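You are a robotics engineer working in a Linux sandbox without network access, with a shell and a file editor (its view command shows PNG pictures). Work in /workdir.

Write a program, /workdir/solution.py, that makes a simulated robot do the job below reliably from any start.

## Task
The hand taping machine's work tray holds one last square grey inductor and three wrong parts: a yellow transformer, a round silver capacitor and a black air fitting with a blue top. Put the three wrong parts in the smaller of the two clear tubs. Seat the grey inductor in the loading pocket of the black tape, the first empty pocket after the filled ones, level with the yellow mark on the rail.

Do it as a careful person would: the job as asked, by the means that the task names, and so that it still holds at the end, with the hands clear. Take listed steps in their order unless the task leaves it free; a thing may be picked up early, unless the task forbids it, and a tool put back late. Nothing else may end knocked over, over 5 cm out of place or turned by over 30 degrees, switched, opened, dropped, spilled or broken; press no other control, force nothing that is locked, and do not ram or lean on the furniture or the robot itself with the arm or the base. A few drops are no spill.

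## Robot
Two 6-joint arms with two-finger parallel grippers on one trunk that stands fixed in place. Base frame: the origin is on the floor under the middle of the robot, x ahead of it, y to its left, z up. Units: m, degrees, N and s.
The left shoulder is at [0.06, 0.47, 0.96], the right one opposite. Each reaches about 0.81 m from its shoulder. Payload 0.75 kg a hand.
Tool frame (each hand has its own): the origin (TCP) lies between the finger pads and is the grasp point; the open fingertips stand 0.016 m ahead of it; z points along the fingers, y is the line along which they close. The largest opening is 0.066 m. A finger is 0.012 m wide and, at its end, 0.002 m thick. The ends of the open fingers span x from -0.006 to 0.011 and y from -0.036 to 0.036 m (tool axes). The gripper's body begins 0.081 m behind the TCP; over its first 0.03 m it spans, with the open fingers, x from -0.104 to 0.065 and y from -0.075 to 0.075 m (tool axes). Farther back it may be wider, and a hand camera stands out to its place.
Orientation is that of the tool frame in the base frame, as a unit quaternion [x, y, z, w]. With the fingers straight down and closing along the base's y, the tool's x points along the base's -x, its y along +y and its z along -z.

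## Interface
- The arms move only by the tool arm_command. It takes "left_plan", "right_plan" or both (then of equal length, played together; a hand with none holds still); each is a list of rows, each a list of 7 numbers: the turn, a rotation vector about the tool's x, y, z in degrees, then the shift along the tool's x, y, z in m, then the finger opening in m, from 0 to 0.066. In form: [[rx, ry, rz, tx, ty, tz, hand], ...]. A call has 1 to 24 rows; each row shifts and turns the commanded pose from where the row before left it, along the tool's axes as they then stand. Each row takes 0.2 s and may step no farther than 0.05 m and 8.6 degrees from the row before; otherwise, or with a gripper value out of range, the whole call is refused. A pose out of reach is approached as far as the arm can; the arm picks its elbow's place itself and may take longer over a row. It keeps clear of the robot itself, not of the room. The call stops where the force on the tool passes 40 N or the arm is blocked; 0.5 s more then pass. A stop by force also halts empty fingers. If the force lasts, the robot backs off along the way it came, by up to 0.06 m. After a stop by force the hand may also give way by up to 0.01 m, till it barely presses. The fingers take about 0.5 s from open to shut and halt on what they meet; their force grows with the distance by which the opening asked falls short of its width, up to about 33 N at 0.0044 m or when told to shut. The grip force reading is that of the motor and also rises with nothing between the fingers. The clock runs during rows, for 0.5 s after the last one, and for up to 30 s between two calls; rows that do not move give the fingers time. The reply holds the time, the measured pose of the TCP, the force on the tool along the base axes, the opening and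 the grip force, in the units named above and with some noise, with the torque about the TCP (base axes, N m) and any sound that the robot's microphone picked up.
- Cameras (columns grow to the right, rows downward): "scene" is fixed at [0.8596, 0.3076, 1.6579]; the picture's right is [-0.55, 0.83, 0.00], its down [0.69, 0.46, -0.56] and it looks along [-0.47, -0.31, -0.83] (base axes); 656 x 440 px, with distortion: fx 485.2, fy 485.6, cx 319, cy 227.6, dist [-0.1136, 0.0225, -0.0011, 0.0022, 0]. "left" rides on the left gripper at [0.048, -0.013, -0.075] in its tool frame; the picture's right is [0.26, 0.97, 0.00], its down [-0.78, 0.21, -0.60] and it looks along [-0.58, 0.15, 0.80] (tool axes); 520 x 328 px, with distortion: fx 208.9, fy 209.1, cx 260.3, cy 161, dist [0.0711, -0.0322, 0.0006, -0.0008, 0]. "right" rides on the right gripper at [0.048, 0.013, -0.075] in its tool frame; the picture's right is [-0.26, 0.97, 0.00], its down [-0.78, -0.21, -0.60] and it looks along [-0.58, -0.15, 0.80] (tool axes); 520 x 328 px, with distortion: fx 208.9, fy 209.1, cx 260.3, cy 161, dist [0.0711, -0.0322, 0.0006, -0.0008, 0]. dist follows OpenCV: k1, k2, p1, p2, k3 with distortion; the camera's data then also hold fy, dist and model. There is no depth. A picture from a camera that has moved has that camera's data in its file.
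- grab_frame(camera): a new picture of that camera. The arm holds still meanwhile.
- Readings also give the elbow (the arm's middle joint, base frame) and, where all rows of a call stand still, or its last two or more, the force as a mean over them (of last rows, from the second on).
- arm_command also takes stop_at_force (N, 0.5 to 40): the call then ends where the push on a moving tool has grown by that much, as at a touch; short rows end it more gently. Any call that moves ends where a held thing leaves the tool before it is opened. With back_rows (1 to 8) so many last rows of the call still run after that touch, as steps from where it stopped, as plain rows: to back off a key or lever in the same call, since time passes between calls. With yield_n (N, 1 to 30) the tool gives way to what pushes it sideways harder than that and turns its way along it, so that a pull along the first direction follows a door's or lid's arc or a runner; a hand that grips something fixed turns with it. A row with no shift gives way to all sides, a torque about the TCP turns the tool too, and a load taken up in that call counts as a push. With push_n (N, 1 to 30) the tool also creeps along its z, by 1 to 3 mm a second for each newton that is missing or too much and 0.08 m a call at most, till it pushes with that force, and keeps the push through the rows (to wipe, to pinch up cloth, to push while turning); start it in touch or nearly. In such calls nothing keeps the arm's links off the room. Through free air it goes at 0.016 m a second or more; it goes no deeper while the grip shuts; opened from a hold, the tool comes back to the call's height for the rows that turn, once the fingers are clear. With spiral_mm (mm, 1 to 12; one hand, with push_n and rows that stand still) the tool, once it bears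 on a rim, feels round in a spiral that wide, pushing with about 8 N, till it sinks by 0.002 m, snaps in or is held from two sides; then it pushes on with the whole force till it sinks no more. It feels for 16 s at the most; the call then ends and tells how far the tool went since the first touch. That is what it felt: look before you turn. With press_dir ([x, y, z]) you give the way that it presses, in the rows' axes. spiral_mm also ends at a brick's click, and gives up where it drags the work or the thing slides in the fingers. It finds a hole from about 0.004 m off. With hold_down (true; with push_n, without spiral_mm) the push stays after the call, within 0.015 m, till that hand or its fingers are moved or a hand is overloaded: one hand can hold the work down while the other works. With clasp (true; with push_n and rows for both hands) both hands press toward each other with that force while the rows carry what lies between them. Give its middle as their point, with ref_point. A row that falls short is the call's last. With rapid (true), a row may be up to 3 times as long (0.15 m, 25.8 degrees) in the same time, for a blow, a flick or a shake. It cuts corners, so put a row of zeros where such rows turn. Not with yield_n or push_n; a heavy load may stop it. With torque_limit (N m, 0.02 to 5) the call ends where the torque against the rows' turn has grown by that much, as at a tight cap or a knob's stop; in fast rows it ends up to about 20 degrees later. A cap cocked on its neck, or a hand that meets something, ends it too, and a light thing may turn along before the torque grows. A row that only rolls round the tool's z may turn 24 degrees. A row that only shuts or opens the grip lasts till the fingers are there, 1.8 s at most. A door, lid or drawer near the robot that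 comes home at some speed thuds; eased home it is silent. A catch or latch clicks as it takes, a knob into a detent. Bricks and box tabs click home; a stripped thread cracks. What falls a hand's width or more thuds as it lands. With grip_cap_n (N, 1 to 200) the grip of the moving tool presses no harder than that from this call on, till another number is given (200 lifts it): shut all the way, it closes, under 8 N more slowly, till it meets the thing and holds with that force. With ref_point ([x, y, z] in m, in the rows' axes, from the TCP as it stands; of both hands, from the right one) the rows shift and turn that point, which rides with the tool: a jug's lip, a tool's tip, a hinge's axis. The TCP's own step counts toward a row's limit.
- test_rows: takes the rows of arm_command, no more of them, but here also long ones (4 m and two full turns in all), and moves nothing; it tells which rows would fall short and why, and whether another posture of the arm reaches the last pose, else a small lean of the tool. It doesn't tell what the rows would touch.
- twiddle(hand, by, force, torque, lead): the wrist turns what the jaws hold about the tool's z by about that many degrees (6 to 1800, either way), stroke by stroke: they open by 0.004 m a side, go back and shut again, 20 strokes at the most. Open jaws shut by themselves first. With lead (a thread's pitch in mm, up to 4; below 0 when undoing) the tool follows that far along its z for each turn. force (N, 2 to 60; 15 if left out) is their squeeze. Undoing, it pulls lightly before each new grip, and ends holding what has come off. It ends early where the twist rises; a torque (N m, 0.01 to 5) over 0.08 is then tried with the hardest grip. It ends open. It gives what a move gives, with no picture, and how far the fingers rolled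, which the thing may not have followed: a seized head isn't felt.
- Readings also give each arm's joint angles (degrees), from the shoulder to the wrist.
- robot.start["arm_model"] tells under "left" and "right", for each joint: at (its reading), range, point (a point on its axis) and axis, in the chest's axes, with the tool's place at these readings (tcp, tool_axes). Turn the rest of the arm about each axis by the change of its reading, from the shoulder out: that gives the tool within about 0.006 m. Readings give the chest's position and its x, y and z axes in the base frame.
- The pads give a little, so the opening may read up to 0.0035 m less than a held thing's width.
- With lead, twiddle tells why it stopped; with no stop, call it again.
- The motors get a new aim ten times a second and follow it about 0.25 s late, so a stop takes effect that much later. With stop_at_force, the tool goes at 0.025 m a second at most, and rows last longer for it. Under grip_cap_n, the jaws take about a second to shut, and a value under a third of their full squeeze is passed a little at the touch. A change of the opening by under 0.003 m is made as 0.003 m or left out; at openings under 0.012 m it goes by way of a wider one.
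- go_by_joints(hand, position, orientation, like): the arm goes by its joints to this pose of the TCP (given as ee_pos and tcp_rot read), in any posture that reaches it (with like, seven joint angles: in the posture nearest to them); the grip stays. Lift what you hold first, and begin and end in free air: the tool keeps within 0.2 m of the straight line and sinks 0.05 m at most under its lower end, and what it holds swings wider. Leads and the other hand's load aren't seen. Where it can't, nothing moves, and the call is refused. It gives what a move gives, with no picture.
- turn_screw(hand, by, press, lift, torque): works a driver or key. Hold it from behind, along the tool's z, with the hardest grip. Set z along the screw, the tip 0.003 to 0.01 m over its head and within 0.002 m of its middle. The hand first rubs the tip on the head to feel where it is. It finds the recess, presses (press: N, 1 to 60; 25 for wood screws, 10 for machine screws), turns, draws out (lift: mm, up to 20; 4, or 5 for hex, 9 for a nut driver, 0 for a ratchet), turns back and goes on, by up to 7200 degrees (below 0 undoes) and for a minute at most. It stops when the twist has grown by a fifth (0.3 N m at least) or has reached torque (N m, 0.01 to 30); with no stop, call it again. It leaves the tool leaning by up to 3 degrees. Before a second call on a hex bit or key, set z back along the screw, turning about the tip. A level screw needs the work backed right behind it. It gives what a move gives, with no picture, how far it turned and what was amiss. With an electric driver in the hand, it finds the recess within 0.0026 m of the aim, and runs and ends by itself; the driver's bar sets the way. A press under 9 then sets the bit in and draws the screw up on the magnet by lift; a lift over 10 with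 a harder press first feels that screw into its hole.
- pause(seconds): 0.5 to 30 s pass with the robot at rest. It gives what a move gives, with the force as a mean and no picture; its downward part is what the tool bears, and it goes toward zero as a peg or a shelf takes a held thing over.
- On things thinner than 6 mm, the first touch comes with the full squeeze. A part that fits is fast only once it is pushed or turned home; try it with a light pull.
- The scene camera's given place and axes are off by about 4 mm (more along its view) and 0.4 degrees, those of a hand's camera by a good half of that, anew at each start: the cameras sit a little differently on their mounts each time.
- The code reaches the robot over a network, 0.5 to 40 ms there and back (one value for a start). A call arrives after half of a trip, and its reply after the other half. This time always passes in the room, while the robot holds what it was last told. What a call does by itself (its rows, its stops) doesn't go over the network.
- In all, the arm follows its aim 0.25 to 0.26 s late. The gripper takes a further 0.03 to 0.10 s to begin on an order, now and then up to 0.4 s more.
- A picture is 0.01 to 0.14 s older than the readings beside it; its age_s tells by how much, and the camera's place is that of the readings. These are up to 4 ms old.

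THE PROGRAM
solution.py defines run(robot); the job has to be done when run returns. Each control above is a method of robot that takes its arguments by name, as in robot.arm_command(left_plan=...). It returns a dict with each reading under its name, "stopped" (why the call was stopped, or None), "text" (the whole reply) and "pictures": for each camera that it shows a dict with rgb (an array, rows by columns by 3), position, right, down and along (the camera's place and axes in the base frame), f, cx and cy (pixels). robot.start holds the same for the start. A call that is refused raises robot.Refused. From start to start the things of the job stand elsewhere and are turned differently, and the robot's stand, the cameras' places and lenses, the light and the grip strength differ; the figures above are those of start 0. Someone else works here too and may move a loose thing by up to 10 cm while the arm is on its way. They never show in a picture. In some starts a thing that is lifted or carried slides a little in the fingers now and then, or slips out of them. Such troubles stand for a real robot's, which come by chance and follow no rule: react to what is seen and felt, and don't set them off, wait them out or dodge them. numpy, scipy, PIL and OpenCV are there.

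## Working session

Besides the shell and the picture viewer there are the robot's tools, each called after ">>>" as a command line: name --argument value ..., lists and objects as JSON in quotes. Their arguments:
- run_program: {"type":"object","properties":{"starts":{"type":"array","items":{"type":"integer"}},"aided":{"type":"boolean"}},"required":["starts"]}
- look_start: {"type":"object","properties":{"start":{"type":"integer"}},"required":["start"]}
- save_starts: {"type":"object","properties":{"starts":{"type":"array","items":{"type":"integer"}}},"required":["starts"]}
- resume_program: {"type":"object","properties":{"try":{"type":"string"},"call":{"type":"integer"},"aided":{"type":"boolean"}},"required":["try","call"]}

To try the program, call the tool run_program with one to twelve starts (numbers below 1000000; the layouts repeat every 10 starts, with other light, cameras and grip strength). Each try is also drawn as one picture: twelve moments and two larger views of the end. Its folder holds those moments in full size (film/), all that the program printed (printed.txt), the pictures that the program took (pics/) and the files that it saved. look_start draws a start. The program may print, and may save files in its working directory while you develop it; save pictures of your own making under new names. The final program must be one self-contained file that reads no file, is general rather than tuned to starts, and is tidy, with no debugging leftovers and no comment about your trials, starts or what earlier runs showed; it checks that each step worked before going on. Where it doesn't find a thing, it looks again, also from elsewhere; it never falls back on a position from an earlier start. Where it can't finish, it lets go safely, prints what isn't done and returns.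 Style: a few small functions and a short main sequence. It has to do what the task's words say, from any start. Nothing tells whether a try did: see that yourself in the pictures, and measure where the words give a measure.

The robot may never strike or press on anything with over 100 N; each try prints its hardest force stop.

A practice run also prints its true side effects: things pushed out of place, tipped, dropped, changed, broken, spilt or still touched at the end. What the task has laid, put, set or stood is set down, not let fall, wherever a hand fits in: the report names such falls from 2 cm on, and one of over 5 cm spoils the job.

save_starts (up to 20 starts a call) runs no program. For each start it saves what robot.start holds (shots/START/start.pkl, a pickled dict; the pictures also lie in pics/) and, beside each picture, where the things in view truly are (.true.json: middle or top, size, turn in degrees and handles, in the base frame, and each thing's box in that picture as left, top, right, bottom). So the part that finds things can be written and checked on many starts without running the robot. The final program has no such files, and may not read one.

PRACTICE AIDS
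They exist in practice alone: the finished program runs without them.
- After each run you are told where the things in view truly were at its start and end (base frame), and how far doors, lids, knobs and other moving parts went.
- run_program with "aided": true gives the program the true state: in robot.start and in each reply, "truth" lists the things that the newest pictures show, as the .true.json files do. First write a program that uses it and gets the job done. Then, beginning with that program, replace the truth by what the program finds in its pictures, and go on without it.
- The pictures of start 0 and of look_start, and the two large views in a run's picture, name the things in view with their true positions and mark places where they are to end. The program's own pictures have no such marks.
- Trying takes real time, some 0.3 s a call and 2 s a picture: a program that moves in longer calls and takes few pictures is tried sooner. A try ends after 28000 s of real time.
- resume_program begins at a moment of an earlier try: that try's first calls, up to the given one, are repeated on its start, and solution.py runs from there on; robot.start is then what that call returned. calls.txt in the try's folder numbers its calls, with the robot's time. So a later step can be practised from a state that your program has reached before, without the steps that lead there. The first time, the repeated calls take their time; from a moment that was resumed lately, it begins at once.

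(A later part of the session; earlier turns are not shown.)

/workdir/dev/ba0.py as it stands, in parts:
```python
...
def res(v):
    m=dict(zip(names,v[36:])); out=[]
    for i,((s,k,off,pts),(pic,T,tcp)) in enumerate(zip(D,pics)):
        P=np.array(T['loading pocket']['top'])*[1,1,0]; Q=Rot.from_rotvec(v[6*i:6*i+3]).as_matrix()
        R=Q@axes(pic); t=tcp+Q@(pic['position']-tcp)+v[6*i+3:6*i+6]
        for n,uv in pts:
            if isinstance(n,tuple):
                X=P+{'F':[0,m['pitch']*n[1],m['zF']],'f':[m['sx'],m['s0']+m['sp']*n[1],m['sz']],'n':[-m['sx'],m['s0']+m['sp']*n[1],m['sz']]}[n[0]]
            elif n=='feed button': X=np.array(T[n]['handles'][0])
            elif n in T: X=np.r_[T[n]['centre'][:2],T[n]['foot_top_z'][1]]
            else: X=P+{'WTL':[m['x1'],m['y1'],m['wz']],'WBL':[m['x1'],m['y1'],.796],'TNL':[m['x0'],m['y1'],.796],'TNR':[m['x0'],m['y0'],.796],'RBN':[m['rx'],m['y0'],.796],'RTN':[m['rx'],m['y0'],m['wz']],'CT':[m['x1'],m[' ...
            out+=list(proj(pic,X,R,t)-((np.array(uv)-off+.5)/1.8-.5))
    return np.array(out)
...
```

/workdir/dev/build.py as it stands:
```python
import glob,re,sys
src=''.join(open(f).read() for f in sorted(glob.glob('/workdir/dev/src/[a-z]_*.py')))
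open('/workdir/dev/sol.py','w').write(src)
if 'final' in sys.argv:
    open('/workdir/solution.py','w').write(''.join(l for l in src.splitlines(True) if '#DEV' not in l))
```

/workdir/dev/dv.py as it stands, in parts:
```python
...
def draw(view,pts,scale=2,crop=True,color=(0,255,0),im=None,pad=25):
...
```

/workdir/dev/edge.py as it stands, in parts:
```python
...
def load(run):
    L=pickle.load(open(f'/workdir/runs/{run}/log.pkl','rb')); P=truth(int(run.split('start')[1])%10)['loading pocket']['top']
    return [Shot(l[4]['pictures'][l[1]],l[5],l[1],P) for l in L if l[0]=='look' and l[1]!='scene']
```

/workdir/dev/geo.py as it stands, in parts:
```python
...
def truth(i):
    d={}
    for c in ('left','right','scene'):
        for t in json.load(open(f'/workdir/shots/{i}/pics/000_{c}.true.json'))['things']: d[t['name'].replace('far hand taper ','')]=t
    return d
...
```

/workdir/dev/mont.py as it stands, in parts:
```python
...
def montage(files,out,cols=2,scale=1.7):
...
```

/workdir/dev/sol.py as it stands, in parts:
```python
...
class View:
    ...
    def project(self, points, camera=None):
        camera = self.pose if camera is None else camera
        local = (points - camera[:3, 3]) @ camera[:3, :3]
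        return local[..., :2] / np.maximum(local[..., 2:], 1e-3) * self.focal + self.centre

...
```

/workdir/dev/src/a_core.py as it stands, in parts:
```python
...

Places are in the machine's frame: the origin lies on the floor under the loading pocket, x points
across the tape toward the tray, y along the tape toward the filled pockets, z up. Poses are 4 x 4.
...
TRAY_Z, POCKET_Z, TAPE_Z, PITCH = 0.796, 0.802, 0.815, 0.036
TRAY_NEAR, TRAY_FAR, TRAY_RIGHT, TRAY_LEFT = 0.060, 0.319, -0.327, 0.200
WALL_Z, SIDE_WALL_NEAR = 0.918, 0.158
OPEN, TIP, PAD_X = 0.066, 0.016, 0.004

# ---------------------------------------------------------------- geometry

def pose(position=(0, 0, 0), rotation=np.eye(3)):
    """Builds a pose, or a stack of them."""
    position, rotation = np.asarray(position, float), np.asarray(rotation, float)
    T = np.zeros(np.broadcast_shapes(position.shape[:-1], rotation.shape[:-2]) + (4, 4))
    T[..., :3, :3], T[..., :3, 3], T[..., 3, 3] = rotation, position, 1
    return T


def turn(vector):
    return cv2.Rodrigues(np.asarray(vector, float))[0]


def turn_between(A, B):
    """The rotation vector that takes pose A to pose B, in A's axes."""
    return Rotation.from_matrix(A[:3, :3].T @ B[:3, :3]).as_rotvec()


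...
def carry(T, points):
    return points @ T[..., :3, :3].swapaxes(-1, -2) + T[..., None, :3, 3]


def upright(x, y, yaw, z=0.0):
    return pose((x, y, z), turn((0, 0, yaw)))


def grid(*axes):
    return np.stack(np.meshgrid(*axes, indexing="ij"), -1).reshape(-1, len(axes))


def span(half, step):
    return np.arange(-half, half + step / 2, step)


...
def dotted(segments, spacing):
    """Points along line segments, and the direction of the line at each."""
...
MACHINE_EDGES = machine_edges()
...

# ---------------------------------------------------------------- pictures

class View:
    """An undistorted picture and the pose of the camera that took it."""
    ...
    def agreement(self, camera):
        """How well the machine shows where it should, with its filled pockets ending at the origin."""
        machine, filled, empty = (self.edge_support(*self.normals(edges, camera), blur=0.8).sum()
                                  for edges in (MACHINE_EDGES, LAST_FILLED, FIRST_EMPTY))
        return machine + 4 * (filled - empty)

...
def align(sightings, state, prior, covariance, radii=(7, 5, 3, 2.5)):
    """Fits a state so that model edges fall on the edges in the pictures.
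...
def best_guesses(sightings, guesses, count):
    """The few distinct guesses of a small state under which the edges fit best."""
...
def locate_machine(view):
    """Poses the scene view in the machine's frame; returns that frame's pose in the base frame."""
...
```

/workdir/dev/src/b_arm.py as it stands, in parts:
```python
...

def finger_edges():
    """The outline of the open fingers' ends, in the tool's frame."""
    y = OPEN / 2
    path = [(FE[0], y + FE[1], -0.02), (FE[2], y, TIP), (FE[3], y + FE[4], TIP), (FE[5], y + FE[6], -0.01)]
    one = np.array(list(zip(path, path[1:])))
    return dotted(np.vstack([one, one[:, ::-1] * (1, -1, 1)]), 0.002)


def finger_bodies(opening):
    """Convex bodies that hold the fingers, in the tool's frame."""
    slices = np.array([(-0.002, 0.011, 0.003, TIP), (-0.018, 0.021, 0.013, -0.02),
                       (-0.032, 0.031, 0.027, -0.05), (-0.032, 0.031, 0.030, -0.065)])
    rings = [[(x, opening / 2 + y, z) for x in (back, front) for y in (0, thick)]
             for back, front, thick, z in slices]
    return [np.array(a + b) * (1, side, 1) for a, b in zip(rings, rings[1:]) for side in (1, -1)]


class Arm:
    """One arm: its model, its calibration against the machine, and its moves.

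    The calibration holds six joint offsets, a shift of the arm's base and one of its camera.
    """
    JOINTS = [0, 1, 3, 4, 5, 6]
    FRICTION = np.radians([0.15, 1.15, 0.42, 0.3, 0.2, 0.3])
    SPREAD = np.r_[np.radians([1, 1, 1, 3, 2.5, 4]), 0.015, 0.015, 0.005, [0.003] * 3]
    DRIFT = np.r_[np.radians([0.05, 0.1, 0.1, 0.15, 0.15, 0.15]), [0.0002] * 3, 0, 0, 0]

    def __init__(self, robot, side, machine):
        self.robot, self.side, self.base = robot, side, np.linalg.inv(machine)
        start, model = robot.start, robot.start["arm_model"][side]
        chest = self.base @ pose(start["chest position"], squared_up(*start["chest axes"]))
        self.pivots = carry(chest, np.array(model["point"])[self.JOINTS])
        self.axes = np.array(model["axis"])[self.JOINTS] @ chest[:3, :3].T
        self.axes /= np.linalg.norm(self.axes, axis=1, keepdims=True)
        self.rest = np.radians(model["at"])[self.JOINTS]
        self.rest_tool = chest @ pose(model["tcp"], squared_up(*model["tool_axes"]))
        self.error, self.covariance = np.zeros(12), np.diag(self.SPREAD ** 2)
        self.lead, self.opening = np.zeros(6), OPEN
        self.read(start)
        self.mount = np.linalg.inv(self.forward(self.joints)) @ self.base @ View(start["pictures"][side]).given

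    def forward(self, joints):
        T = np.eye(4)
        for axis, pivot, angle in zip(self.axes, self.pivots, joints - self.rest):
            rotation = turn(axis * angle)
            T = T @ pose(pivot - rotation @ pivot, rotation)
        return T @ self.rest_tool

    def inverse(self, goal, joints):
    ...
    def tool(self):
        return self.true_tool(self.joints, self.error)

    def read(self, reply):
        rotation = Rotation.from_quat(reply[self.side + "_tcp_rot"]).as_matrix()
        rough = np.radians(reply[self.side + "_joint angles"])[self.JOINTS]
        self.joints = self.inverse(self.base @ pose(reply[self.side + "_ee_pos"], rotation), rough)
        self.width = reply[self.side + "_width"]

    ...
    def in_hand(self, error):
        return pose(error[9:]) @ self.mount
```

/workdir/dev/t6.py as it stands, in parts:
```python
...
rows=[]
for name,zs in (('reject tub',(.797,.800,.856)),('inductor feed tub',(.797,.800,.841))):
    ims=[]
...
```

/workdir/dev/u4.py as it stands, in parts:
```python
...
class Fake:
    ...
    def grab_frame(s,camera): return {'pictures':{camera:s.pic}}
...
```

View /tmp/m.png

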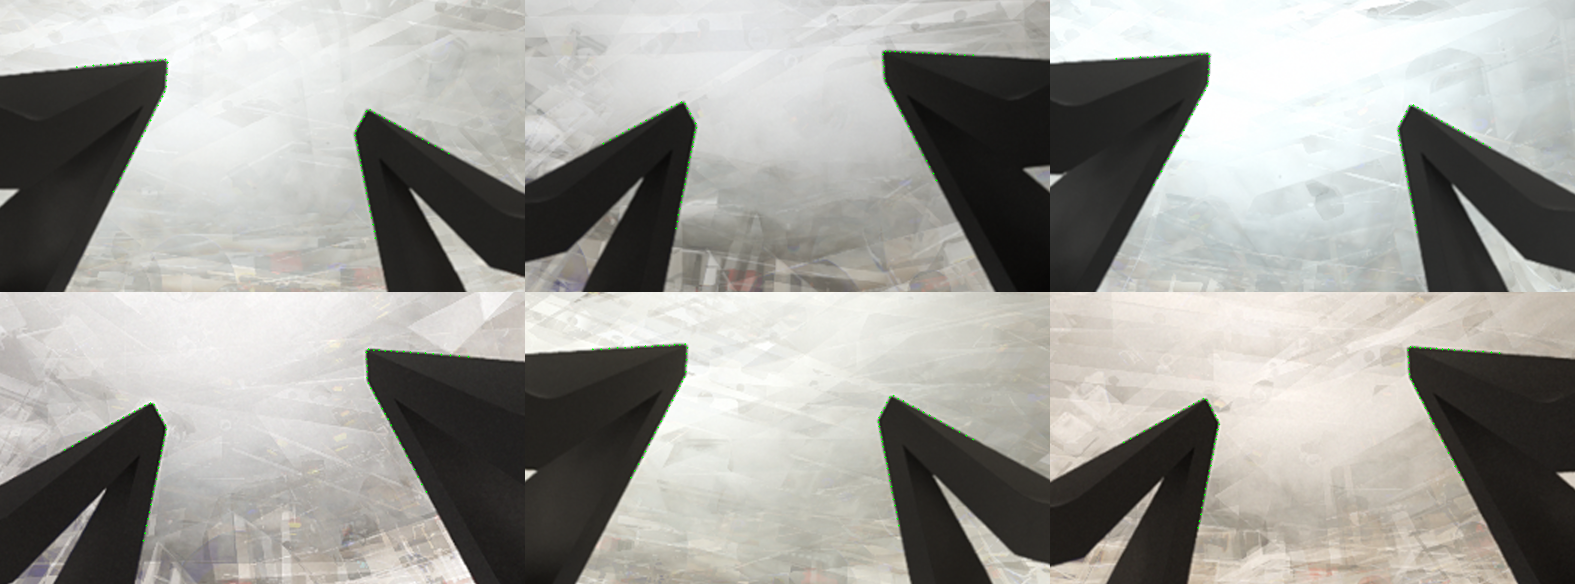

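```bash
cd /workdir/dev/src; python3 - <<'E'
s=open('b_arm.py').read()
i=s.index('def finger_edges'); j=s.index('class Arm')
s=s[:i]+'''def finger_edges():
    """The outline of the open fingers' ends, in the tool's frame."""
    path = np.array([(-0.0143, 0.0036, -0.02), (-0.0012, 0, TIP), (0.0089, 0.0002, TIP), (0.0132, 0.0151, -0.01)])
    one = np.stack([path[:-1], path[1:]], 1) + (0, OPEN / 2, 0)
    return dotted(np.vstack([one, one[:, ::-1] * (1, -1, 1)]), 0.002)


def finger_bodies(opening):
    """Convex pieces of the fingers in the tool's frame, each as two rings of four corners."""
    slices = [(-0.002, 0.010, 0.002, TIP), (-0.012, 0.014, 0.015, -0.01), (-0.023, 0.020, 0.026, -0.035),
              (-0.032, 0.031, 0.030, -0.05), (-0.032, 0.031, 0.030, -0.064)]
    rings = [[(x, opening / 2 + y, z) for x in (back, front) for y in (0, thick)] for back, front, thick, z in slices]
    return [np.array(a + b) * (1, side, 1) for a, b in zip(rings, rings[1:]) for side in (1, -1)]


def hand_points(opening):
    """Points on the edges of the hand that face the work, in the tool's frame."""
    lines = [(body[k], body[k + 4]) for body in finger_bodies(opening)[:6] for k in range(4)]
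    lines += [((x, -0.075, -0.078), (x, 0.075, -0.078)) for x in (-0.03, 0.03)]
    lines += [((x, -0.026, z), (x, 0.026, z)) for x, z in ((0.066, -0.076), (-0.104, -0.088), (0.066, -0.11))]
    return np.vstack([dotted(lines, 0.01)[0], *(body[:4] for body in finger_bodies(opening))])


def line(start, goal, step):
    """Poses along the straight way from one pose to another, closer together near its end."""
    rotation, shift = turn_between(start, goal), goal[:3, 3] - start[:3, 3]
    count = int(1.4 * max(np.linalg.norm(shift), 0.25 * np.linalg.norm(rotation)) / step) + 1
    return [pose(start[:3, 3] + f * shift, start[:3, :3] @ turn(f * rotation))
            for f in 1 - np.linspace(1, 0, count + 1)[1:] ** 1.4]


FINGER_EDGES = finger_edges()


'''+s[j:]
s=s.replace("    FRICTION = np.radians([0.15, 1.15, 0.42, 0.3, 0.2, 0.3])\n","    REACH = 0.594\n    LEAD_UP = np.radians([0.15, 0.55, 0.4, 0.1, 0.2, 0.35])\n    LEAD_DOWN = np.radians([-0.15, -1.75, -0.4, -0.55, -0.2, -0.25])\n")
s=s.replace("0.015, 0.015, 0.005, [0.003] * 3]","0.012, 0.03, 0.005, [0.003] * 3]")
s=s.replace("        self.error, self.covariance = np.zeros(12)","        self.shoulder = self.pivots[1]\n        self.error, self.covariance = np.zeros(12)")
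s+='''
    def calibrate(self, shots):
        """Finds the calibration from several views; returns how well they agree with it."""
        fingers = [(view, FINGER_EDGES, view.inside, self.in_hand) for view, _ in shots]
        prior, covariance = align(fingers, self.error, self.error, self.covariance, (12, 8, 5, 3))
        wrist_and_slide = np.eye(12)[[3, 4, 5, 7]]
        guesses = grid(*(np.radians(span(half, 1)) for half in (6, 6, 9)), span(0.075, 0.015))
        rough = [(view, MACHINE_EDGES, view.free, lambda s, camera=camera: camera(prior + s @ wrist_and_slide))
                 for view, camera in shots]
        machine = [(view, MACHINE_EDGES, view.free, camera) for view, camera in shots]
        fits = [align(machine, prior + guess @ wrist_and_slide, prior, covariance, (7, 5, 5, 3, 2.5))
                for guess in best_guesses(rough, guesses, 10)]
        agreements = [sum(view.agreement(camera(error)) for view, camera in shots) for error, _ in fits]
        self.error, self.covariance = fits[np.argmax(agreements)]
        note(self.side, "calibrated", np.degrees(self.error[:6]), self.error[6:] * 1e3, [(round(a), round(f[0][7] * 1e3)) for a, f in zip(agreements, fits)])  #DEV
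        return max(agreements)

    def register(self, view, camera):
        """Poses a view against the machine's edges, which keeps the calibration up to date."""
        self.error, self.covariance = align([(view, MACHINE_EDGES, view.free, camera)], self.error, self.error,
                                            self.covariance + np.diag(self.DRIFT ** 2), (4, 3, 2.5))
        view.pose = camera(self.error)
        return view

    def posture(self, poses):
        """For tool poses, the wrist's distance from the shoulder and how far it is bent downward."""
        fingers = poses[..., :3, 2]
        wrist = poses[..., :3, 3] - 0.2 * fingers - self.shoulder - self.error[6:9]
        reach, level = np.linalg.norm(wrist, axis=-1), np.linalg.norm(wrist[..., :2], axis=-1)
        forearm = np.arctan2(wrist[..., 2], level) - np.arccos((reach / 0.606).clip(max=1))
        outward = (fingers[..., :2] * wrist[..., :2]).sum(-1) / level
        return reach, forearm - np.arctan2(fingers[..., 2], outward)

    def within_reach(self, T):
        """The pose, drawn toward the shoulder as far as needed."""
        inward = np.r_[self.shoulder[:2] - T[:2, 3], 0]
        while self.posture(T)[0] > self.REACH + 0.003:
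            T = pose(0.002 * inward) @ T
        return T

    def command(self, rows):
        """Plays rows; False if they were cut short."""
        for k in range(0, len(rows), 24):
            reply = self.robot.arm_command(**{self.side + "_plan": np.array(rows[k:k + 24]).tolist()})
            self.read(reply)
            if reply["stopped"]:
                note("STOPPED", reply["stopped"], self.tool[:3, 3], self.width)  #DEV
                self.lead = np.zeros(6)
                return False
        return True

    def move(self, *goals, step=0.02):
        """Takes the tool straight through poses, leading each joint by what its friction takes up."""
        joints, aim, rows = self.joints, self.forward(self.joints + self.lead), []
        for start, goal in zip((self.tool, *goals), goals):
            for T in line(start, goal, step):
                change = self.inverse(pose(-self.error[6:9]) @ T, joints + self.error[:6]) - self.error[:6] - joints
                change[abs(change) < 0.0015] = 0
                joints = joints + change
                self.lead = np.select([change > 0, change < 0], [self.LEAD_UP, self.LEAD_DOWN], self.lead)
                for after in line(aim, self.forward(joints + self.lead), 0.05):
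                    shift = aim[:3, :3].T @ (after[:3, 3] - aim[:3, 3])
                    rows.append([*np.degrees(turn_between(aim, after)), *shift, self.opening])
                    aim = after
        return self.command(rows)

    def settle(self, goal, tolerance=0.002):
        """Moves slowly to a pose near by, and again while the tool rests too far from it."""
        for _ in range(3):
            if not self.move(goal, step=0.006):
                return False
            note("  settle", (self.tool[:3, 3] - goal[:3, 3]) * 1e3)  #DEV
            if np.linalg.norm(self.tool[:3, 3] - goal[:3, 3]) < tolerance:
                break
        return True

    def grip(self, opening):
        self.opening = min(opening, OPEN)
        self.command([[0] * 6 + [self.opening]] * 2)
'''
s=s.replace("self.forward(joints + self.lead), 0.05):","self.forward(joints + self.lead), 0.035):")
open('b_arm.py','w').write(s)
s=open('a_core.py').read()
s=s.replace('''

# ---------------------------------------------------------------- geometry''','''def note(*a): print(*[np.round(x, 3).tolist() if isinstance(x, (np.ndarray, float)) else x for x in a])  #DEV


# ---------------------------------------------------------------- geometry''')
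open('a_core.py','w').write(s)
E
cat > c_things.py <<'E'


# ---------------------------------------------------------------- things

class Part:
    """A small part. Its pose has its origin in the middle of its underside."""

    def __init__(self, name, size, square, solids):
        self.name, self.size, self.square, self.solids = name, np.array(size), square, solids
        self.pose = None

    def corners(self):
        return grid((-0.5, 0.5), (-0.5, 0.5), (0, 1)) * self.size

    def block(self):
        return *self.pose[:2, 3], yaw_of(self.pose), *self.size[:2] / 2, self.pose[2, 3] + self.size[2]


class Tub:
    """A clear tub, by the half sizes of its foot and its rim."""

    def __init__(self, name, foot, rim, height):
        self.name, self.foot, self.rim, self.top = name, np.array(foot), np.array(rim), TRAY_Z + height
        self.pose = None

    def contains(self, points, margin=0.0):
        return (abs(carry(np.linalg.inv(self.pose), points)[:, :2]) < self.foot - margin).all(1)

    def blocks(self):
        a, b = (self.foot + self.rim) / 2
        walls = [(a, 0, 0.003, b), (-a, 0, 0.003, b), (0, b, a, 0.003), (0, -b, a, 0.003)]
        return [(*(self.pose @ (x, y, 0, 1))[:2], yaw_of(self.pose), hx, hy, self.top) for x, y, hx, hy in walls]


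def yaw_of(T):
    return np.arctan2(T[1, 0], T[0, 0])


def make_parts():
    return [Part("transformer", (0.022, 0.018, 0.015), True, []),
            Part("capacitor", (0.017, 0.017, 0.017), False, []),
            Part("air fitting", (0.018, 0.018, 0.022), False, []),
            Part("inductor", (0.018, 0.018, 0.014), True, [])]
E
cat > d_plan.py <<'E'


# ---------------------------------------------------------------- planning

def block(x0, x1, y0, y1, top):
    return (x0 + x1) / 2, (y0 + y1) / 2, 0, (x1 - x0) / 2, (y1 - y0) / 2, top


MACHINE_BLOCKS = [block(TRAY_FAR, TRAY_FAR + 0.006, TRAY_RIGHT, TRAY_LEFT, WALL_Z),
                  block(SIDE_WALL_NEAR, TRAY_FAR, TRAY_RIGHT - 0.006, TRAY_RIGHT, WALL_Z),
                  block(0.023, 0.036, -0.33, 0.6, 0.816),  # rails
                  block(-0.038, -0.023, -0.33, 0.6, 0.816),
                  block(0.037, 0.056, -0.012, 0.012, 0.828),  # sensor
                  block(-0.13, -0.04, -0.23, -0.11, 0.80),  # feed button
                  block(-0.06, 0.4, 0.26, 0.6, 0.89),  # hoses
                  block(-0.06, 0.4, 0.31, 0.6, 1.3)]  # sealing station
TILTS = np.radians(np.arange(0, 46, 5))


def clearance(points, blocks):
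    """The least distance of each set of points from blocks (x, y, yaw, half sizes, top)."""
    x, y, z = np.moveaxis(points.astype(np.float32), -1, 0)
    least = np.inf
    for bx, by, yaw, hx, hy, top in np.array(blocks, np.float32):
        c, s = np.cos(yaw), np.sin(yaw)
        gaps = abs(c * (x - bx) + s * (y - by)) - hx, abs(c * (y - by) - s * (x - bx)) - hy, z - top
        least = np.minimum(least, sum(gap.clip(0) ** 2 for gap in gaps).min(-1))
    return np.sqrt(least)


def pointing(heading, tilt, lean=0.0):
    """The tool's rotation with the fingers tilted from straight down toward a heading."""
    angles = np.stack(np.broadcast_arrays(heading, -tilt, lean), -1)
    return Rotation.from_euler("ZYX", angles).as_matrix() @ np.diag([-1, 1, -1])


def holding_poses(part, spots, heading, tilt):
    """Tool poses that hold a part standing at spots, with the fingertips just off the floor."""
    rotation = pointing(heading, tilt)
    tips = 0.0045 + 0.005 * np.sin(tilt)
    beyond = (part.size[2] - tips) / 2 * np.tan(tilt)
    offset = np.stack([beyond * np.cos(heading), beyond * np.sin(heading), tips], -1)
    return pose(spots + offset - rotation @ (PAD_X, 0, TIP), rotation)


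def options(arm, part, spots, yaw, blocks, tilts=TILTS):
    """Ways to hold a part at spots, as poses and costs by spot, heading and tilt.

    With a yaw, the fingers should close along it or across it.
    """
    outward = spots[0, :2] - arm.shoulder[:2]
    azimuth, step = np.arctan2(outward[1], outward[0]), np.radians(15 if yaw is None else 7.5)
    headings = azimuth + span(np.pi / 2, step) + (0 if yaw is None else (yaw - azimuth + step / 2) % step - step / 2)
    index, heading, tilt = grid(range(len(spots)), headings, tilts).T
    poses = holding_poses(part, spots[index.astype(int)], heading, tilt)
    reach, bend = arm.posture(poses)
    cost = ((reach - 0.57).clip(0) / 0.012) ** 2 + (tilt / 0.5) ** 2 + (heading - azimuth) ** 2
    cost += ((0.5 - bend).clip(0) / 0.15) ** 2
    if yaw is not None:
        cost += (((heading - yaw + np.pi / 4) % (np.pi / 2) - np.pi / 4) / 0.12) ** 2
    cost[(reach > arm.REACH) | (bend < 0.15)] = np.inf
    usable = np.isfinite(cost)
    gap = clearance(carry(poses[usable], hand_points(part.size[0] + 0.014)), blocks)
    cost[usable] += np.where(gap < 0.002, np.inf, ((0.012 - gap).clip(0) / 0.003) ** 2)
    shape = len(spots), len(headings), len(tilts)
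    return poses.reshape(*shape, 4, 4), cost.reshape(shape)


def tipping(tilt_then, tilt_now):
    """The cost of setting a part down with the hand tilted otherwise than when it took it."""
    return ((tilt_now - tilt_then) / 0.12) ** 2


def cheapest(poses, cost):
    return poses[np.unravel_index(cost.argmin(), cost.shape)], cost.min()


def raised(T, height):
    return pose((0, 0, max(0.0, height - T[2, 3]))) @ T


def route(arm, goal, points, blocks):
    """Waypoints to a pose: up, across at the lowest height that is clear, and down."""
    for height in np.arange(0.84, 1.1, 0.01):
        ends = [arm.within_reach(raised(T, height)) for T in (arm.tool, goal)]
        if clearance(carry(np.array([ends[0], *line(*ends, 0.008)]), points), blocks).min() > 0.016:
            break
    return *ends, arm.within_reach(goal)
E
cat > e_job.py <<'E'


# ---------------------------------------------------------------- the job

class Unfinished(Exception):
    pass


class Goal:
    """Where a part may be set down: spots, a cost for each, the yaw it needs and the gap left under it."""

    def __init__(self, name, spots, cost, yaw=None, gap=0.003):
        self.name, self.spots, self.cost, self.yaw, self.gap = name, spots, cost, yaw, gap


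class Cell:
    """The two arms, and what is known of the things on the tray."""
    LOOKOUTS = {"left": [(-0.03, 0.11, 1.0, 0, 0), (-0.02, -0.06, 1.03, -20, 12),
                         (0.04, 0.12, 1.03, -10, 22), (0.08, 0.0, 1.02, -25, 32)],
                "right": [(-0.03, -0.12, 1.0, 20, 0), (0.0, -0.24, 1.03, 5, 14),
                          (0.06, -0.14, 1.02, 30, 30), (0.10, -0.26, 1.02, 10, 30)]}

    def __init__(self, robot):
        self.arms = []
        self.parts = make_parts()
        self.small_tub = Tub("small tub", (0.073, 0.048), (0.079, 0.054), 0.060)
        self.large_tub = Tub("large tub", (0.094, 0.061), (0.099, 0.066), 0.045)
        self.tubs = self.small_tub, self.large_tub
        machine = locate_machine(View(robot.start["pictures"]["scene"]))
        self.arms = [Arm(robot, side, machine) for side in self.LOOKOUTS]

    def blocks(self, but=None):
        tubs = [wall for tub in self.tubs if tub.pose is not None for wall in tub.blocks()]
        parts = [part.block() for part in self.parts if part is not but and part.pose is not None]
        return MACHINE_BLOCKS + tubs + parts

    def floor(self, points):
        """The points, lowered onto the tray or onto the bottom of the tub that they are in."""
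        points = np.c_[points[:, :2], np.full(len(points), TRAY_Z)]
        for tub in self.tubs:
            points[tub.contains(points), 2] += 0.004
        return points

    def travel(self, arm, goal, held=None):
        """Takes an arm to a pose in free air, after the other one has made way."""
        for other in self.arms:
            if other is not arm:
                self.park(other)
        return self.go(arm, goal, held)

    def go(self, arm, goal, held=None):
        points = hand_points(arm.width)
        if held:
            points = np.vstack([points, carry(held.in_hand, held.corners())])
        return arm.move(*route(arm, goal, points, self.blocks(held)), step=0.015 if held else 0.025)

    def park(self, arm):
        x, y = arm.shoulder[:2] + (0.21, -0.12 if arm.side == "left" else 0.12)
        rest = pose((x, y, 1.05), pointing(0.0, 0.0))
        if np.linalg.norm(arm.tool[:3, 3] - rest[:3, 3]) > 0.05:
            self.go(arm, rest)

    def lookouts(self, arm):
        for x, y, z, heading, tilt in self.LOOKOUTS[arm.side]:
            self.travel(arm, pose((x, y, z), pointing(*np.radians([heading, tilt]))))
            yield arm.photograph()

    def survey(self):
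        views = []
        for arm in self.arms:
            shots = list(self.lookouts(arm))
            arm.calibrate(shots)
            views += [arm.register(*shot) for shot in shots]
        self.find_tubs(views)
        self.find_parts(views)

    def look(self, arm):
        return arm.register(*arm.photograph())

    def tub_goal(self):
        tub = self.small_tub
        spots = self.floor(carry(tub.pose, grid(*(span(half - 0.022, 0.01) for half in tub.foot), [0])))
        return Goal("small tub", spots, 0)

    def pocket_goal(self):
        return Goal("pocket", np.array([(0, 0, POCKET_Z + 0.006)]), 0, yaw=0.0, gap=0.0)

    def relay_goal(self, part, taker, onward):
        """Free spots from which an arm could take a part on; onward is what each tilt costs it later."""
        spots = grid(np.arange(TRAY_NEAR + 0.02, TRAY_FAR, 0.015), np.arange(TRAY_RIGHT + 0.03, TRAY_LEFT, 0.015))
        spots = self.floor(spots)
        spots = spots[np.argsort(sum(np.linalg.norm(spots - arm.shoulder, axis=1) ** 4 for arm in self.arms))]
        spots = spots[clearance(spots[:, None], self.blocks(part)) > 0.025][:50]
        cost = options(taker, part, spots, None, self.blocks(part))[1] + onward
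        return Goal("relay", spots, cost.min((1, 2)))

    def placings(self, arm, part, goal, yaw):
        blocks = self.blocks(part)
        poses, cost = options(arm, part, goal.spots, yaw, blocks)
        room = clearance(goal.spots[:, None], blocks) - np.linalg.norm(part.size[:2]) / 2
        crowded = np.where(room < 0.003, np.inf, ((0.012 - room).clip(0) / 0.004) ** 2)
        return poses, cost + (goal.cost + crowded)[:, None, None]

    def onward(self, arm, part, goal):
        """For each tilt of the grasp, the least cost of setting the part down at the goal."""
        by_tilt = self.placings(arm, part, goal, goal.yaw)[1].min((0, 1))
        return (by_tilt + tipping(TILTS[:, None], TILTS)).min(1)

    def grasp(self, arm, part, onward):
        yaw = yaw_of(part.pose) if part.square else None
        poses, cost = options(arm, part, part.pose[None, :3, 3], yaw, self.blocks(part))
        return cheapest(poses, cost + onward)

    def choose(self, part, goal):
        """The arm for a part, and its goal: the given one, or a spot where the other arm can go on."""
        onward = {arm: self.onward(arm, part, goal) for arm in self.arms}
        direct = {arm: self.grasp(arm, part, onward[arm])[1] for arm in self.arms}
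        note("choose", part.name, [round(float(c), 1) for c in direct.values()], [round(float(c.min()), 1) for c in onward.values()])  #DEV
        if np.isfinite(min(direct.values())):
            return min(direct, key=direct.get), goal
        giver = min(self.arms, key=lambda arm: self.grasp(arm, part, 0)[1])
        taker = min(self.arms, key=lambda arm: onward[arm].min())
        return giver, self.relay_goal(part, taker, onward[taker])

    def pick(self, arm, part, goal):
        """Takes up a part; False if it has moved away or is not in the fingers."""
        grasp, cost = self.grasp(arm, part, self.onward(arm, part, goal))
        if not np.isfinite(cost):
            raise Unfinished(f"no hand can take the {part.name} to the {goal.name}")
        note("pick", arm.side, part.name, "cost", float(cost), "tilt", np.degrees(np.arccos(-grasp[2, 2])), "heading", np.degrees(yaw_of(grasp) % (2 * np.pi) - np.pi), "reach", float(arm.posture(grasp)[0]))  #DEV
        planned, relative = part.pose, np.linalg.inv(part.pose) @ grasp
        arm.opening = part.size[0] + 0.016
        self.travel(arm, pose((0, 0, 0.07)) @ grasp)
        for height in (0.025, 0.0):
            if not self.track(part, self.look(arm)) or np.linalg.norm(part.pose[:3, 3] - planned[:3, 3]) > 0.006:
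                return False
            grasp = pose(part.pose[:3, 3] - planned[:3, 3]) @ planned @ relative
            arm.settle(pose((0, 0, height)) @ grasp, 0.002 + height / 5)
        self.look(arm)  #DEV
        arm.grip(0.0)
        part.in_hand = np.linalg.inv(arm.tool) @ part.pose
        part.in_hand[1, 3] = 0
        note("  gripped", arm.width)  #DEV
        lifted = arm.move(arm.within_reach(pose((0, 0, 0.03)) @ arm.tool), step=0.008)
        self.look(arm)  #DEV
        if lifted and arm.width > 0.01:
            return True
        arm.grip(part.size[0] + 0.016)
        part.pose = None
        return False

    def put(self, arm, part, goal):
        """Sets the held part down at the goal, and leaves it."""
        yaw = None if goal.yaw is None else goal.yaw + yaw_of(arm.tool) - yaw_of(arm.tool @ part.in_hand)
        poses, cost = self.placings(arm, part, goal, yaw)
        cost = cost + tipping(np.arccos(-arm.tool[2, 2]), TILTS)
        place, least = cheapest(poses, cost)
        spot = goal.spots[cost.min((1, 2)).argmin()]
        corners = carry(place @ part.in_hand, part.corners())
        place = pose(spot + (0, 0, goal.gap) - (*corners.mean(0)[:2], corners[:, 2].min())) @ place
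        note("put", arm.side, part.name, goal.name, spot, "cost", float(least), "tilt", np.degrees(np.arccos(-place[2, 2])), "heading", np.degrees(yaw_of(place) % (2 * np.pi) - np.pi), "reach", float(arm.posture(place)[0]))  #DEV
        part.pose = None
        if self.travel(arm, pose((0, 0, 0.035)) @ place, part):
            self.look(arm)
            arm.settle(pose((0, 0, 0.012)) @ place, 0.004) and arm.settle(place)
            self.look(arm)  #DEV
        part.pose = upright(*spot[:2], yaw_of(arm.tool @ part.in_hand), spot[2])
        arm.grip(max(arm.width, part.size[0]) + 0.01)
        arm.move(arm.within_reach(pose((0, 0, 0.06)) @ arm.tool), step=0.01)
        arm.grip(0.05)
        self.track(part, self.look(arm))
        note("  now at", part.pose[:3, 3])  #DEV

    def deliver(self, part, make_goal, arrived):
        for _ in range(8):
            if part.pose is None:
                self.search(part)
            if arrived(part):
                return
            arm, goal = self.choose(part, make_goal())
            if self.pick(arm, part, goal):
                self.put(arm, part, goal)
        raise Unfinished(f"the {part.name} did not get to its place")

    def in_small_tub(self, part):
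        return self.small_tub.contains(part.pose[None, :3, 3])[0]

    def in_pocket(self, part):
        return abs(part.pose[:2, 3]).max() < 0.007


def run(robot):
    cell = Cell(robot)
    try:
        cell.survey()
        *wrong_parts, inductor = cell.parts
        for part in wrong_parts:
            cell.deliver(part, cell.tub_goal, cell.in_small_tub)
        cell.deliver(inductor, cell.pocket_goal, cell.in_pocket)
    except Unfinished as reason:
        print("Not done:", reason)
    for arm in cell.arms:
        cell.park(arm)
E
cd ..; cat > hooks.py <<'E'
"""dev-only: logging and truth overrides"""
import pickle, numpy as np, sol
from sol import *
class Proxy:
    def __init__(s,robot):
        s._r=robot; s.start=robot.start; s.Refused=robot.Refused; s.log=[]; s.truth={}; s.see(robot.start)
    def see(s,r):
        s.fresh={t['name'].replace('far hand taper ',''):t for t in r.get('truth',[])}; s.truth.update(s.fresh)
    def __getattr__(s,n):
        def f(**k):
            r=getattr(s._r,n)(**k); s.see(r); s.log.append((n,k,r)); return r
        return f
def tpose(R,name):
    t=R.truth[name]; P=np.array([*R.truth['loading pocket']['top'][:2],0]); c=np.array(t['centre'])-P
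    return upright(c[0],c[1],np.radians(t.get('yaw',0)),t['foot_top_z'][0])
def install(robot,aided):
    R=Proxy(robot); views=R.views=[]
    reg=Arm.register
    def register(arm,view,camera):
        v=reg(arm,view,camera)
        views.append(dict(side=arm.side,pic=view.pic,pose=v.pose,tool=v.pose@np.linalg.inv(arm.in_hand(arm.error)),width=view.width,error=arm.error.copy(),truth=view.truth,call=view.call,opening=view.opening)); return v
    Arm.register=register
    ph=Arm.photograph
    def photograph(arm):
        v,c=ph(arm); v.pic=R.log[-1][2]['pictures'][arm.side]; v.truth=dict(R.truth); v.call=len(R.log); v.width=arm.width; v.opening=arm.opening; return v,c
    Arm.photograph=photograph
    if aided:
        def find_tubs(c,views): c.small_tub.pose=tpose(R,'reject tub'); c.large_tub.pose=tpose(R,'inductor feed tub')
        def find_parts(c,views):
            for p in c.parts: p.pose=tpose(R,p.name)
        def track(c,p,view):
            p.pose=tpose(R,p.name); find_tubs(c,None); return True
        def search(c,p):
            R.grab_frame(camera='scene'); track(c,p,None)
        Cell.find_tubs,Cell.find_parts,Cell.track,Cell.search=find_tubs,find_parts,track,search
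    return R
def main(robot,aided):
    R=install(robot,aided)
    try: sol.run(R)
    finally:
        pickle.dump(dict(start=R.start,log=R.log,views=R.views),open('dump.pkl','wb'))
E
python3 build.py; cat > /workdir/solution.py <<'E'
import sys; sys.path.insert(0,'/workdir/dev')
import hooks
def run(robot): hooks.main(robot,True)
E
cat > u6.py <<'E'
# offline planner check with truth
from sol import *
import geo,hooks,time
class Fk:
    Refused=Exception
    def __init__(s,st): s.start=st
for i in range(10):
    st=geo.start(i); T=geo.truth(i); R=Fk(st); R.truth=T; P=T['loading pocket']['top']
    import sol; sol.locate_machine=lambda v: upright(P[0],P[1],0)
    c=Cell(R); c.small_tub.pose=hooks.tpose(R,'reject tub'); c.large_tub.pose=hooks.tpose(R,'inductor feed tub')
    for p in c.parts: p.pose=hooks.tpose(R,p.name)
    sol.note=lambda *a:None
    t=time.time(); out=[]
    for p in c.parts:
        for leg in range(3):
            g0=c.pocket_goal() if p.name=='inductor' else c.tub_goal()
            arm,g=c.choose(p,g0); G,cost=c.grasp(arm,p,c.onward(arm,p,g)); tilt=np.arccos(-G[2,2])
            if not np.isfinite(cost): out.append(p.name[:3]+' FAIL'); break
            poses,cc=c.placings(arm,p,g,g.yaw); cc=cc+tipping(tilt,TILTS); Q,l=cheapest(poses,cc); spot=g.spots[cc.min((1,2)).argmin()]
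            hd=lambda G:np.degrees(yaw_of(G)%(2*np.pi)-np.pi)
            mis=(hd(G)-np.degrees(yaw_of(p.pose))+45)%90-45 if p.square else 0
            out.append(f"{p.name[:3]} {arm.side[0]} {cost:.0f} t{np.degrees(tilt):.0f} m{mis:.0f}>{g.name[0]} t{np.degrees(np.arccos(-Q[2,2])):.0f}")
            p.pose=upright(*spot[:2],0,spot[2])
            if g is g0: break
    print(i,' | '.join(out),f'{time.time()-t:.0f}s')
E
python3 u6.py
```

```text
0 tra FAIL | cap FAIL | air FAIL | ind l 12 t20 m8>p t20 1s
1 tra FAIL | cap FAIL | air FAIL | ind l 15 t25 m8>p t25 0s
2 tra r 13 t40 m0>s t40 | cap FAIL | air l 22 t30 m0>r t30 | air r 18 t35 m0>s t40 | ind l 15 t25 m8>p t25 1s
3 tra FAIL | cap FAIL | air FAIL | ind l 15 t25 m8>p t25 1s
4 tra r 10 t30 m0>s t35 | cap FAIL | air FAIL | ind l 15 t25 m8>p t25 1s
5 tra r 5 t30 m0>s t30 | cap r 12 t15 m0>s t15 | air l 24 t30 m0>r t35 | air r 20 t35 m0>s t40 | ind l 15 t40 m15>p t35 1s
6 tra r 16 t35 m0>s t40 | cap FAIL | air FAIL | ind l 15 t40 m15>p t35 0s
7 tra r 10 t40 m0>s t40 | cap FAIL | air FAIL | ind l 15 t25 m8>p t25 1s
8 tra r 15 t35 m0>s t40 | cap FAIL | air FAIL | ind l 20 t45 m23>p t40 0s
9 tra FAIL | cap r 15 t35 m0>s t40 | air FAIL | ind l 15 t40 m15>p t35 0s/workdir/dev/u6.py:17: RuntimeWarning: invalid value encountered in arccos
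  arm,g=c.choose(p,g0); G,cost=c.grasp(arm,p,c.onward(arm,p,g)); tilt=np.arccos(-G[2,2])
```

```bash
cd /workdir; cat > solution.py <<'E'
import sys; sys.path.insert(0,'/workdir/dev')
import hooks,pickle
from sol import *
def run(robot):
    R=hooks.install(robot,True); c=Cell(R); out=[]
    try:
        c.survey(); L,Rr=c.arms
        c.go(Rr,pose((-0.02,-0.27,0.97),pointing(np.radians(80),np.radians(45))))
        for h in (0,-10,-45,-90,-100):
            c.go(L,pose((0.02,-0.07,0.93),pointing(np.radians(h),0.)))
            c.look(L); v=c.look(Rr); out.append((v.rgb,v.focal,v.centre,v.pose,L.tool,L.width))
        L.grip(.025); c.look(L); v=c.look(Rr); out.append((v.rgb,v.focal,v.centre,v.pose,L.tool,L.width))
    finally:
        pickle.dump(out,open('hand.pkl','wb')); pickle.dump(dict(start=R.start,log=R.log,views=R.views),open('dump.pkl','wb'))
E
```

```text
(no output)
```

>>> run_program --starts '[5]' --aided true

```text
start 5: the program ran to its end; ended at 65 s after 37 calls; force stops 0; side effects: none; picture: runs/006_start5/film.png
truly, at the start (base frame, m): transformer middle [0.519, -0.078, 0.803], turned 87.0 degrees; far hand taper reject tub middle [0.605, -0.115, 0.826], turned -93.0 degrees; capacitor middle [0.521, -0.188, 0.804], turned -78.0 degrees; air fitting middle [0.539, 0.251, 0.807], turned 79.0 degrees; inductor middle [0.549, 0.052, 0.807], turned -84.0 degrees; far hand taper loading pocket top [0.39, 0.11, 0.802], turned -90.0 degrees; far hand taper feed button middle [0.308, -0.06, 0.778], slid to -0.0 (shut 0.0, open 0.004); inductor feed tub middle [0.52, 0.11, 0.818], turned -86.0 degrees
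truly, at the end (base frame, m): transformer middle [0.519, -0.078, 0.803], turned 87.0 degrees; far hand taper reject tub middle [0.605, -0.115, 0.826], turned -93.0 degrees; capacitor middle [0.521, -0.188, 0.804], turned -78.0 degrees; air fitting middle [0.539, 0.251, 0.807], turned 79.0 degrees; inductor middle [0.549, 0.052, 0.807], turned -84.0 degrees; far hand taper loading pocket top [0.39, 0.11, 0.802], turned -90.0 degrees; inductor feed tub middle [0.52, 0.11, 0.818], turned -86.0 degrees; far hand taper feed button middle [0.308, -0.06, 0.778], slid to -0.0 (shut 0.0, open 0.004)
truly, parts that move: far hand taper feed button slides from 0 (shut) to 4 (open) mm: -0 at the start, -0 to -0 on the way, -0 at the end; far hand taper supply spindle turns from 0 (shut) to 360 (open) degrees: -0.1 at the start, -0.1 to -0.1 on the way, -0.1 at the end; far hand taper sealing head slides from 0 (shut) to 11 (open) mm: -0 at the start, -0 to -0 on the way, -0 at the end; far hand taper power switch turns from -25 (shut) to 25 (open) degrees: 25 at the start, 25 to 25 on the way, 25 at the end; far hand taper heat dial turns from 0 (shut) to 210 (open) degrees: 140 at the start, 140 to 140 on the way, 140 at the end
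left calibrated [-0.143, 0.412, -0.345, 0.818, 0.517, -2.425] [2.584, 6.083, 2.501, -1.463, -0.469, 1.208] [(634, -30), (753, 6), (632, 42), (630, -66), (753, 6), (602, 78), (630, -66), (548, 66), (568, 30), (634, -30)]
right calibrated [0.044, 0.297, 0.256, 0.008, -1.396, -0.256] [-2.035, 1.0, 3.981, 2.056, 2.919, -1.349] [(532, 1), (532, 1), (437, 20), (413, -21), (430, 44), (532, 1), (423, 56), (428, 86), (532, 1), (427, 67)]
```

```bash
cd /workdir/dev; cat > u7.py <<'E'
from sol import *
import pickle; from dv import *
out=pickle.load(open('/workdir/runs/006_start5/hand.pkl','rb')); ims=[]
for rgb,f,c,P,T,w in out:
    v=View.__new__(View); v.rgb=255*(rgb.clip(0,255)/255)**.6; v.focal=f; v.centre=c; v.pose=P
    ims.append(draw(v,carry(T,hand_points(w)),2,False)[0:480,260:900])
montage(ims,'/tmp/m.png',3,.85)
E
python3 u7.py
```

```text
(no output)
```

View /tmp/m.png

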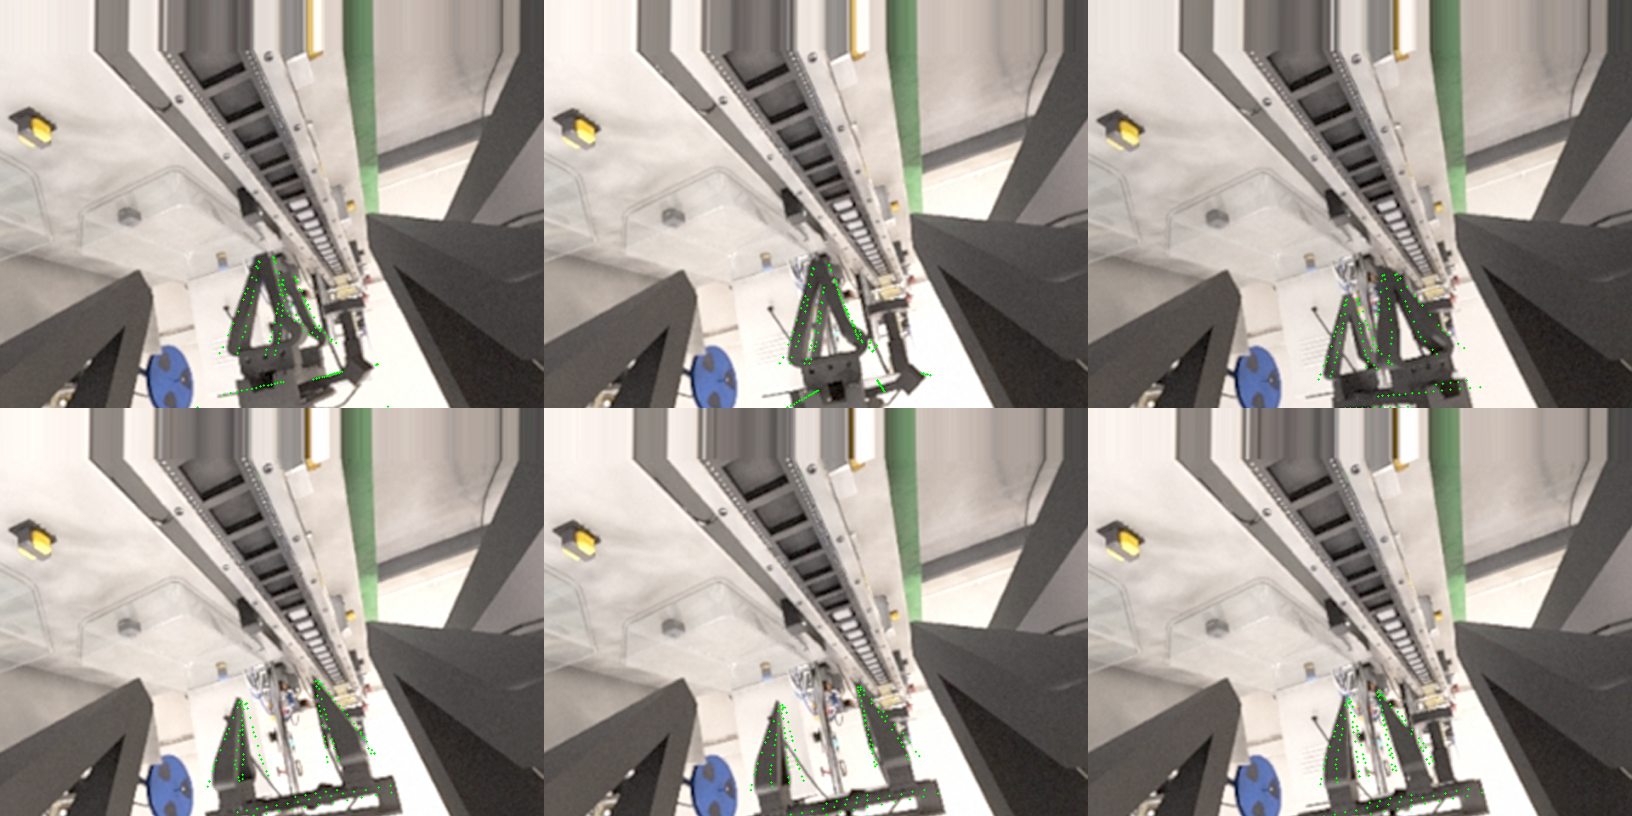

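```bash
cd /workdir/dev; cat > u8.py <<'E'
from sol import *
import pickle; from dv import *
out=pickle.load(open('/workdir/runs/006_start5/hand.pkl','rb')); ims=[]
for k,mode,off in ((1,'x',-.043),(4,'y',0.),(5,'y',0.)):
    rgb,f,c,P,T,w=out[k]
    v=View.__new__(View); v.rgb=255*(rgb.clip(0,255)/255)**.6; v.focal=f; v.centre=c; v.pose=P
    print(np.linalg.inv(T)@P[:,3])
    res=.0003; Z,A=np.meshgrid(np.arange(-.11,.03,res),np.arange(-.08,.08,res),indexing='ij')
    X=np.stack([A,A*0+off,Z] if mode=='x' else [A*0+off,A,Z],-1)
    uv=v.project(X@T[:3,:3].T+T[:3,3]).astype(np.float32); o=cv2.remap(v.rgb.astype(np.float32),uv[...,0],uv[...,1],cv2.INTER_CUBIC).clip(0,255).astype(np.uint8)[...,::-1].copy()
    for a in np.arange(-.08,.08,.01):
        for z in np.arange(-.11,.03,.01): cv2.circle(o,(int((a+.08)/res),int((z+.11)/res)),2 if abs(a)<1e-6 or abs(z)<1e-6 else 1,(0,0,255),-1)
    ims.append(o)
montage(ims,'/tmp/m.png',3,1)
E
python3 u8.py
```

```text
[ 0.02260185 -0.29121274 -0.05927992  1.        ]
[-0.29442767 -0.02400603 -0.05389286  1.        ]
[-0.29459561 -0.02405523 -0.05451465  1.        ]
```

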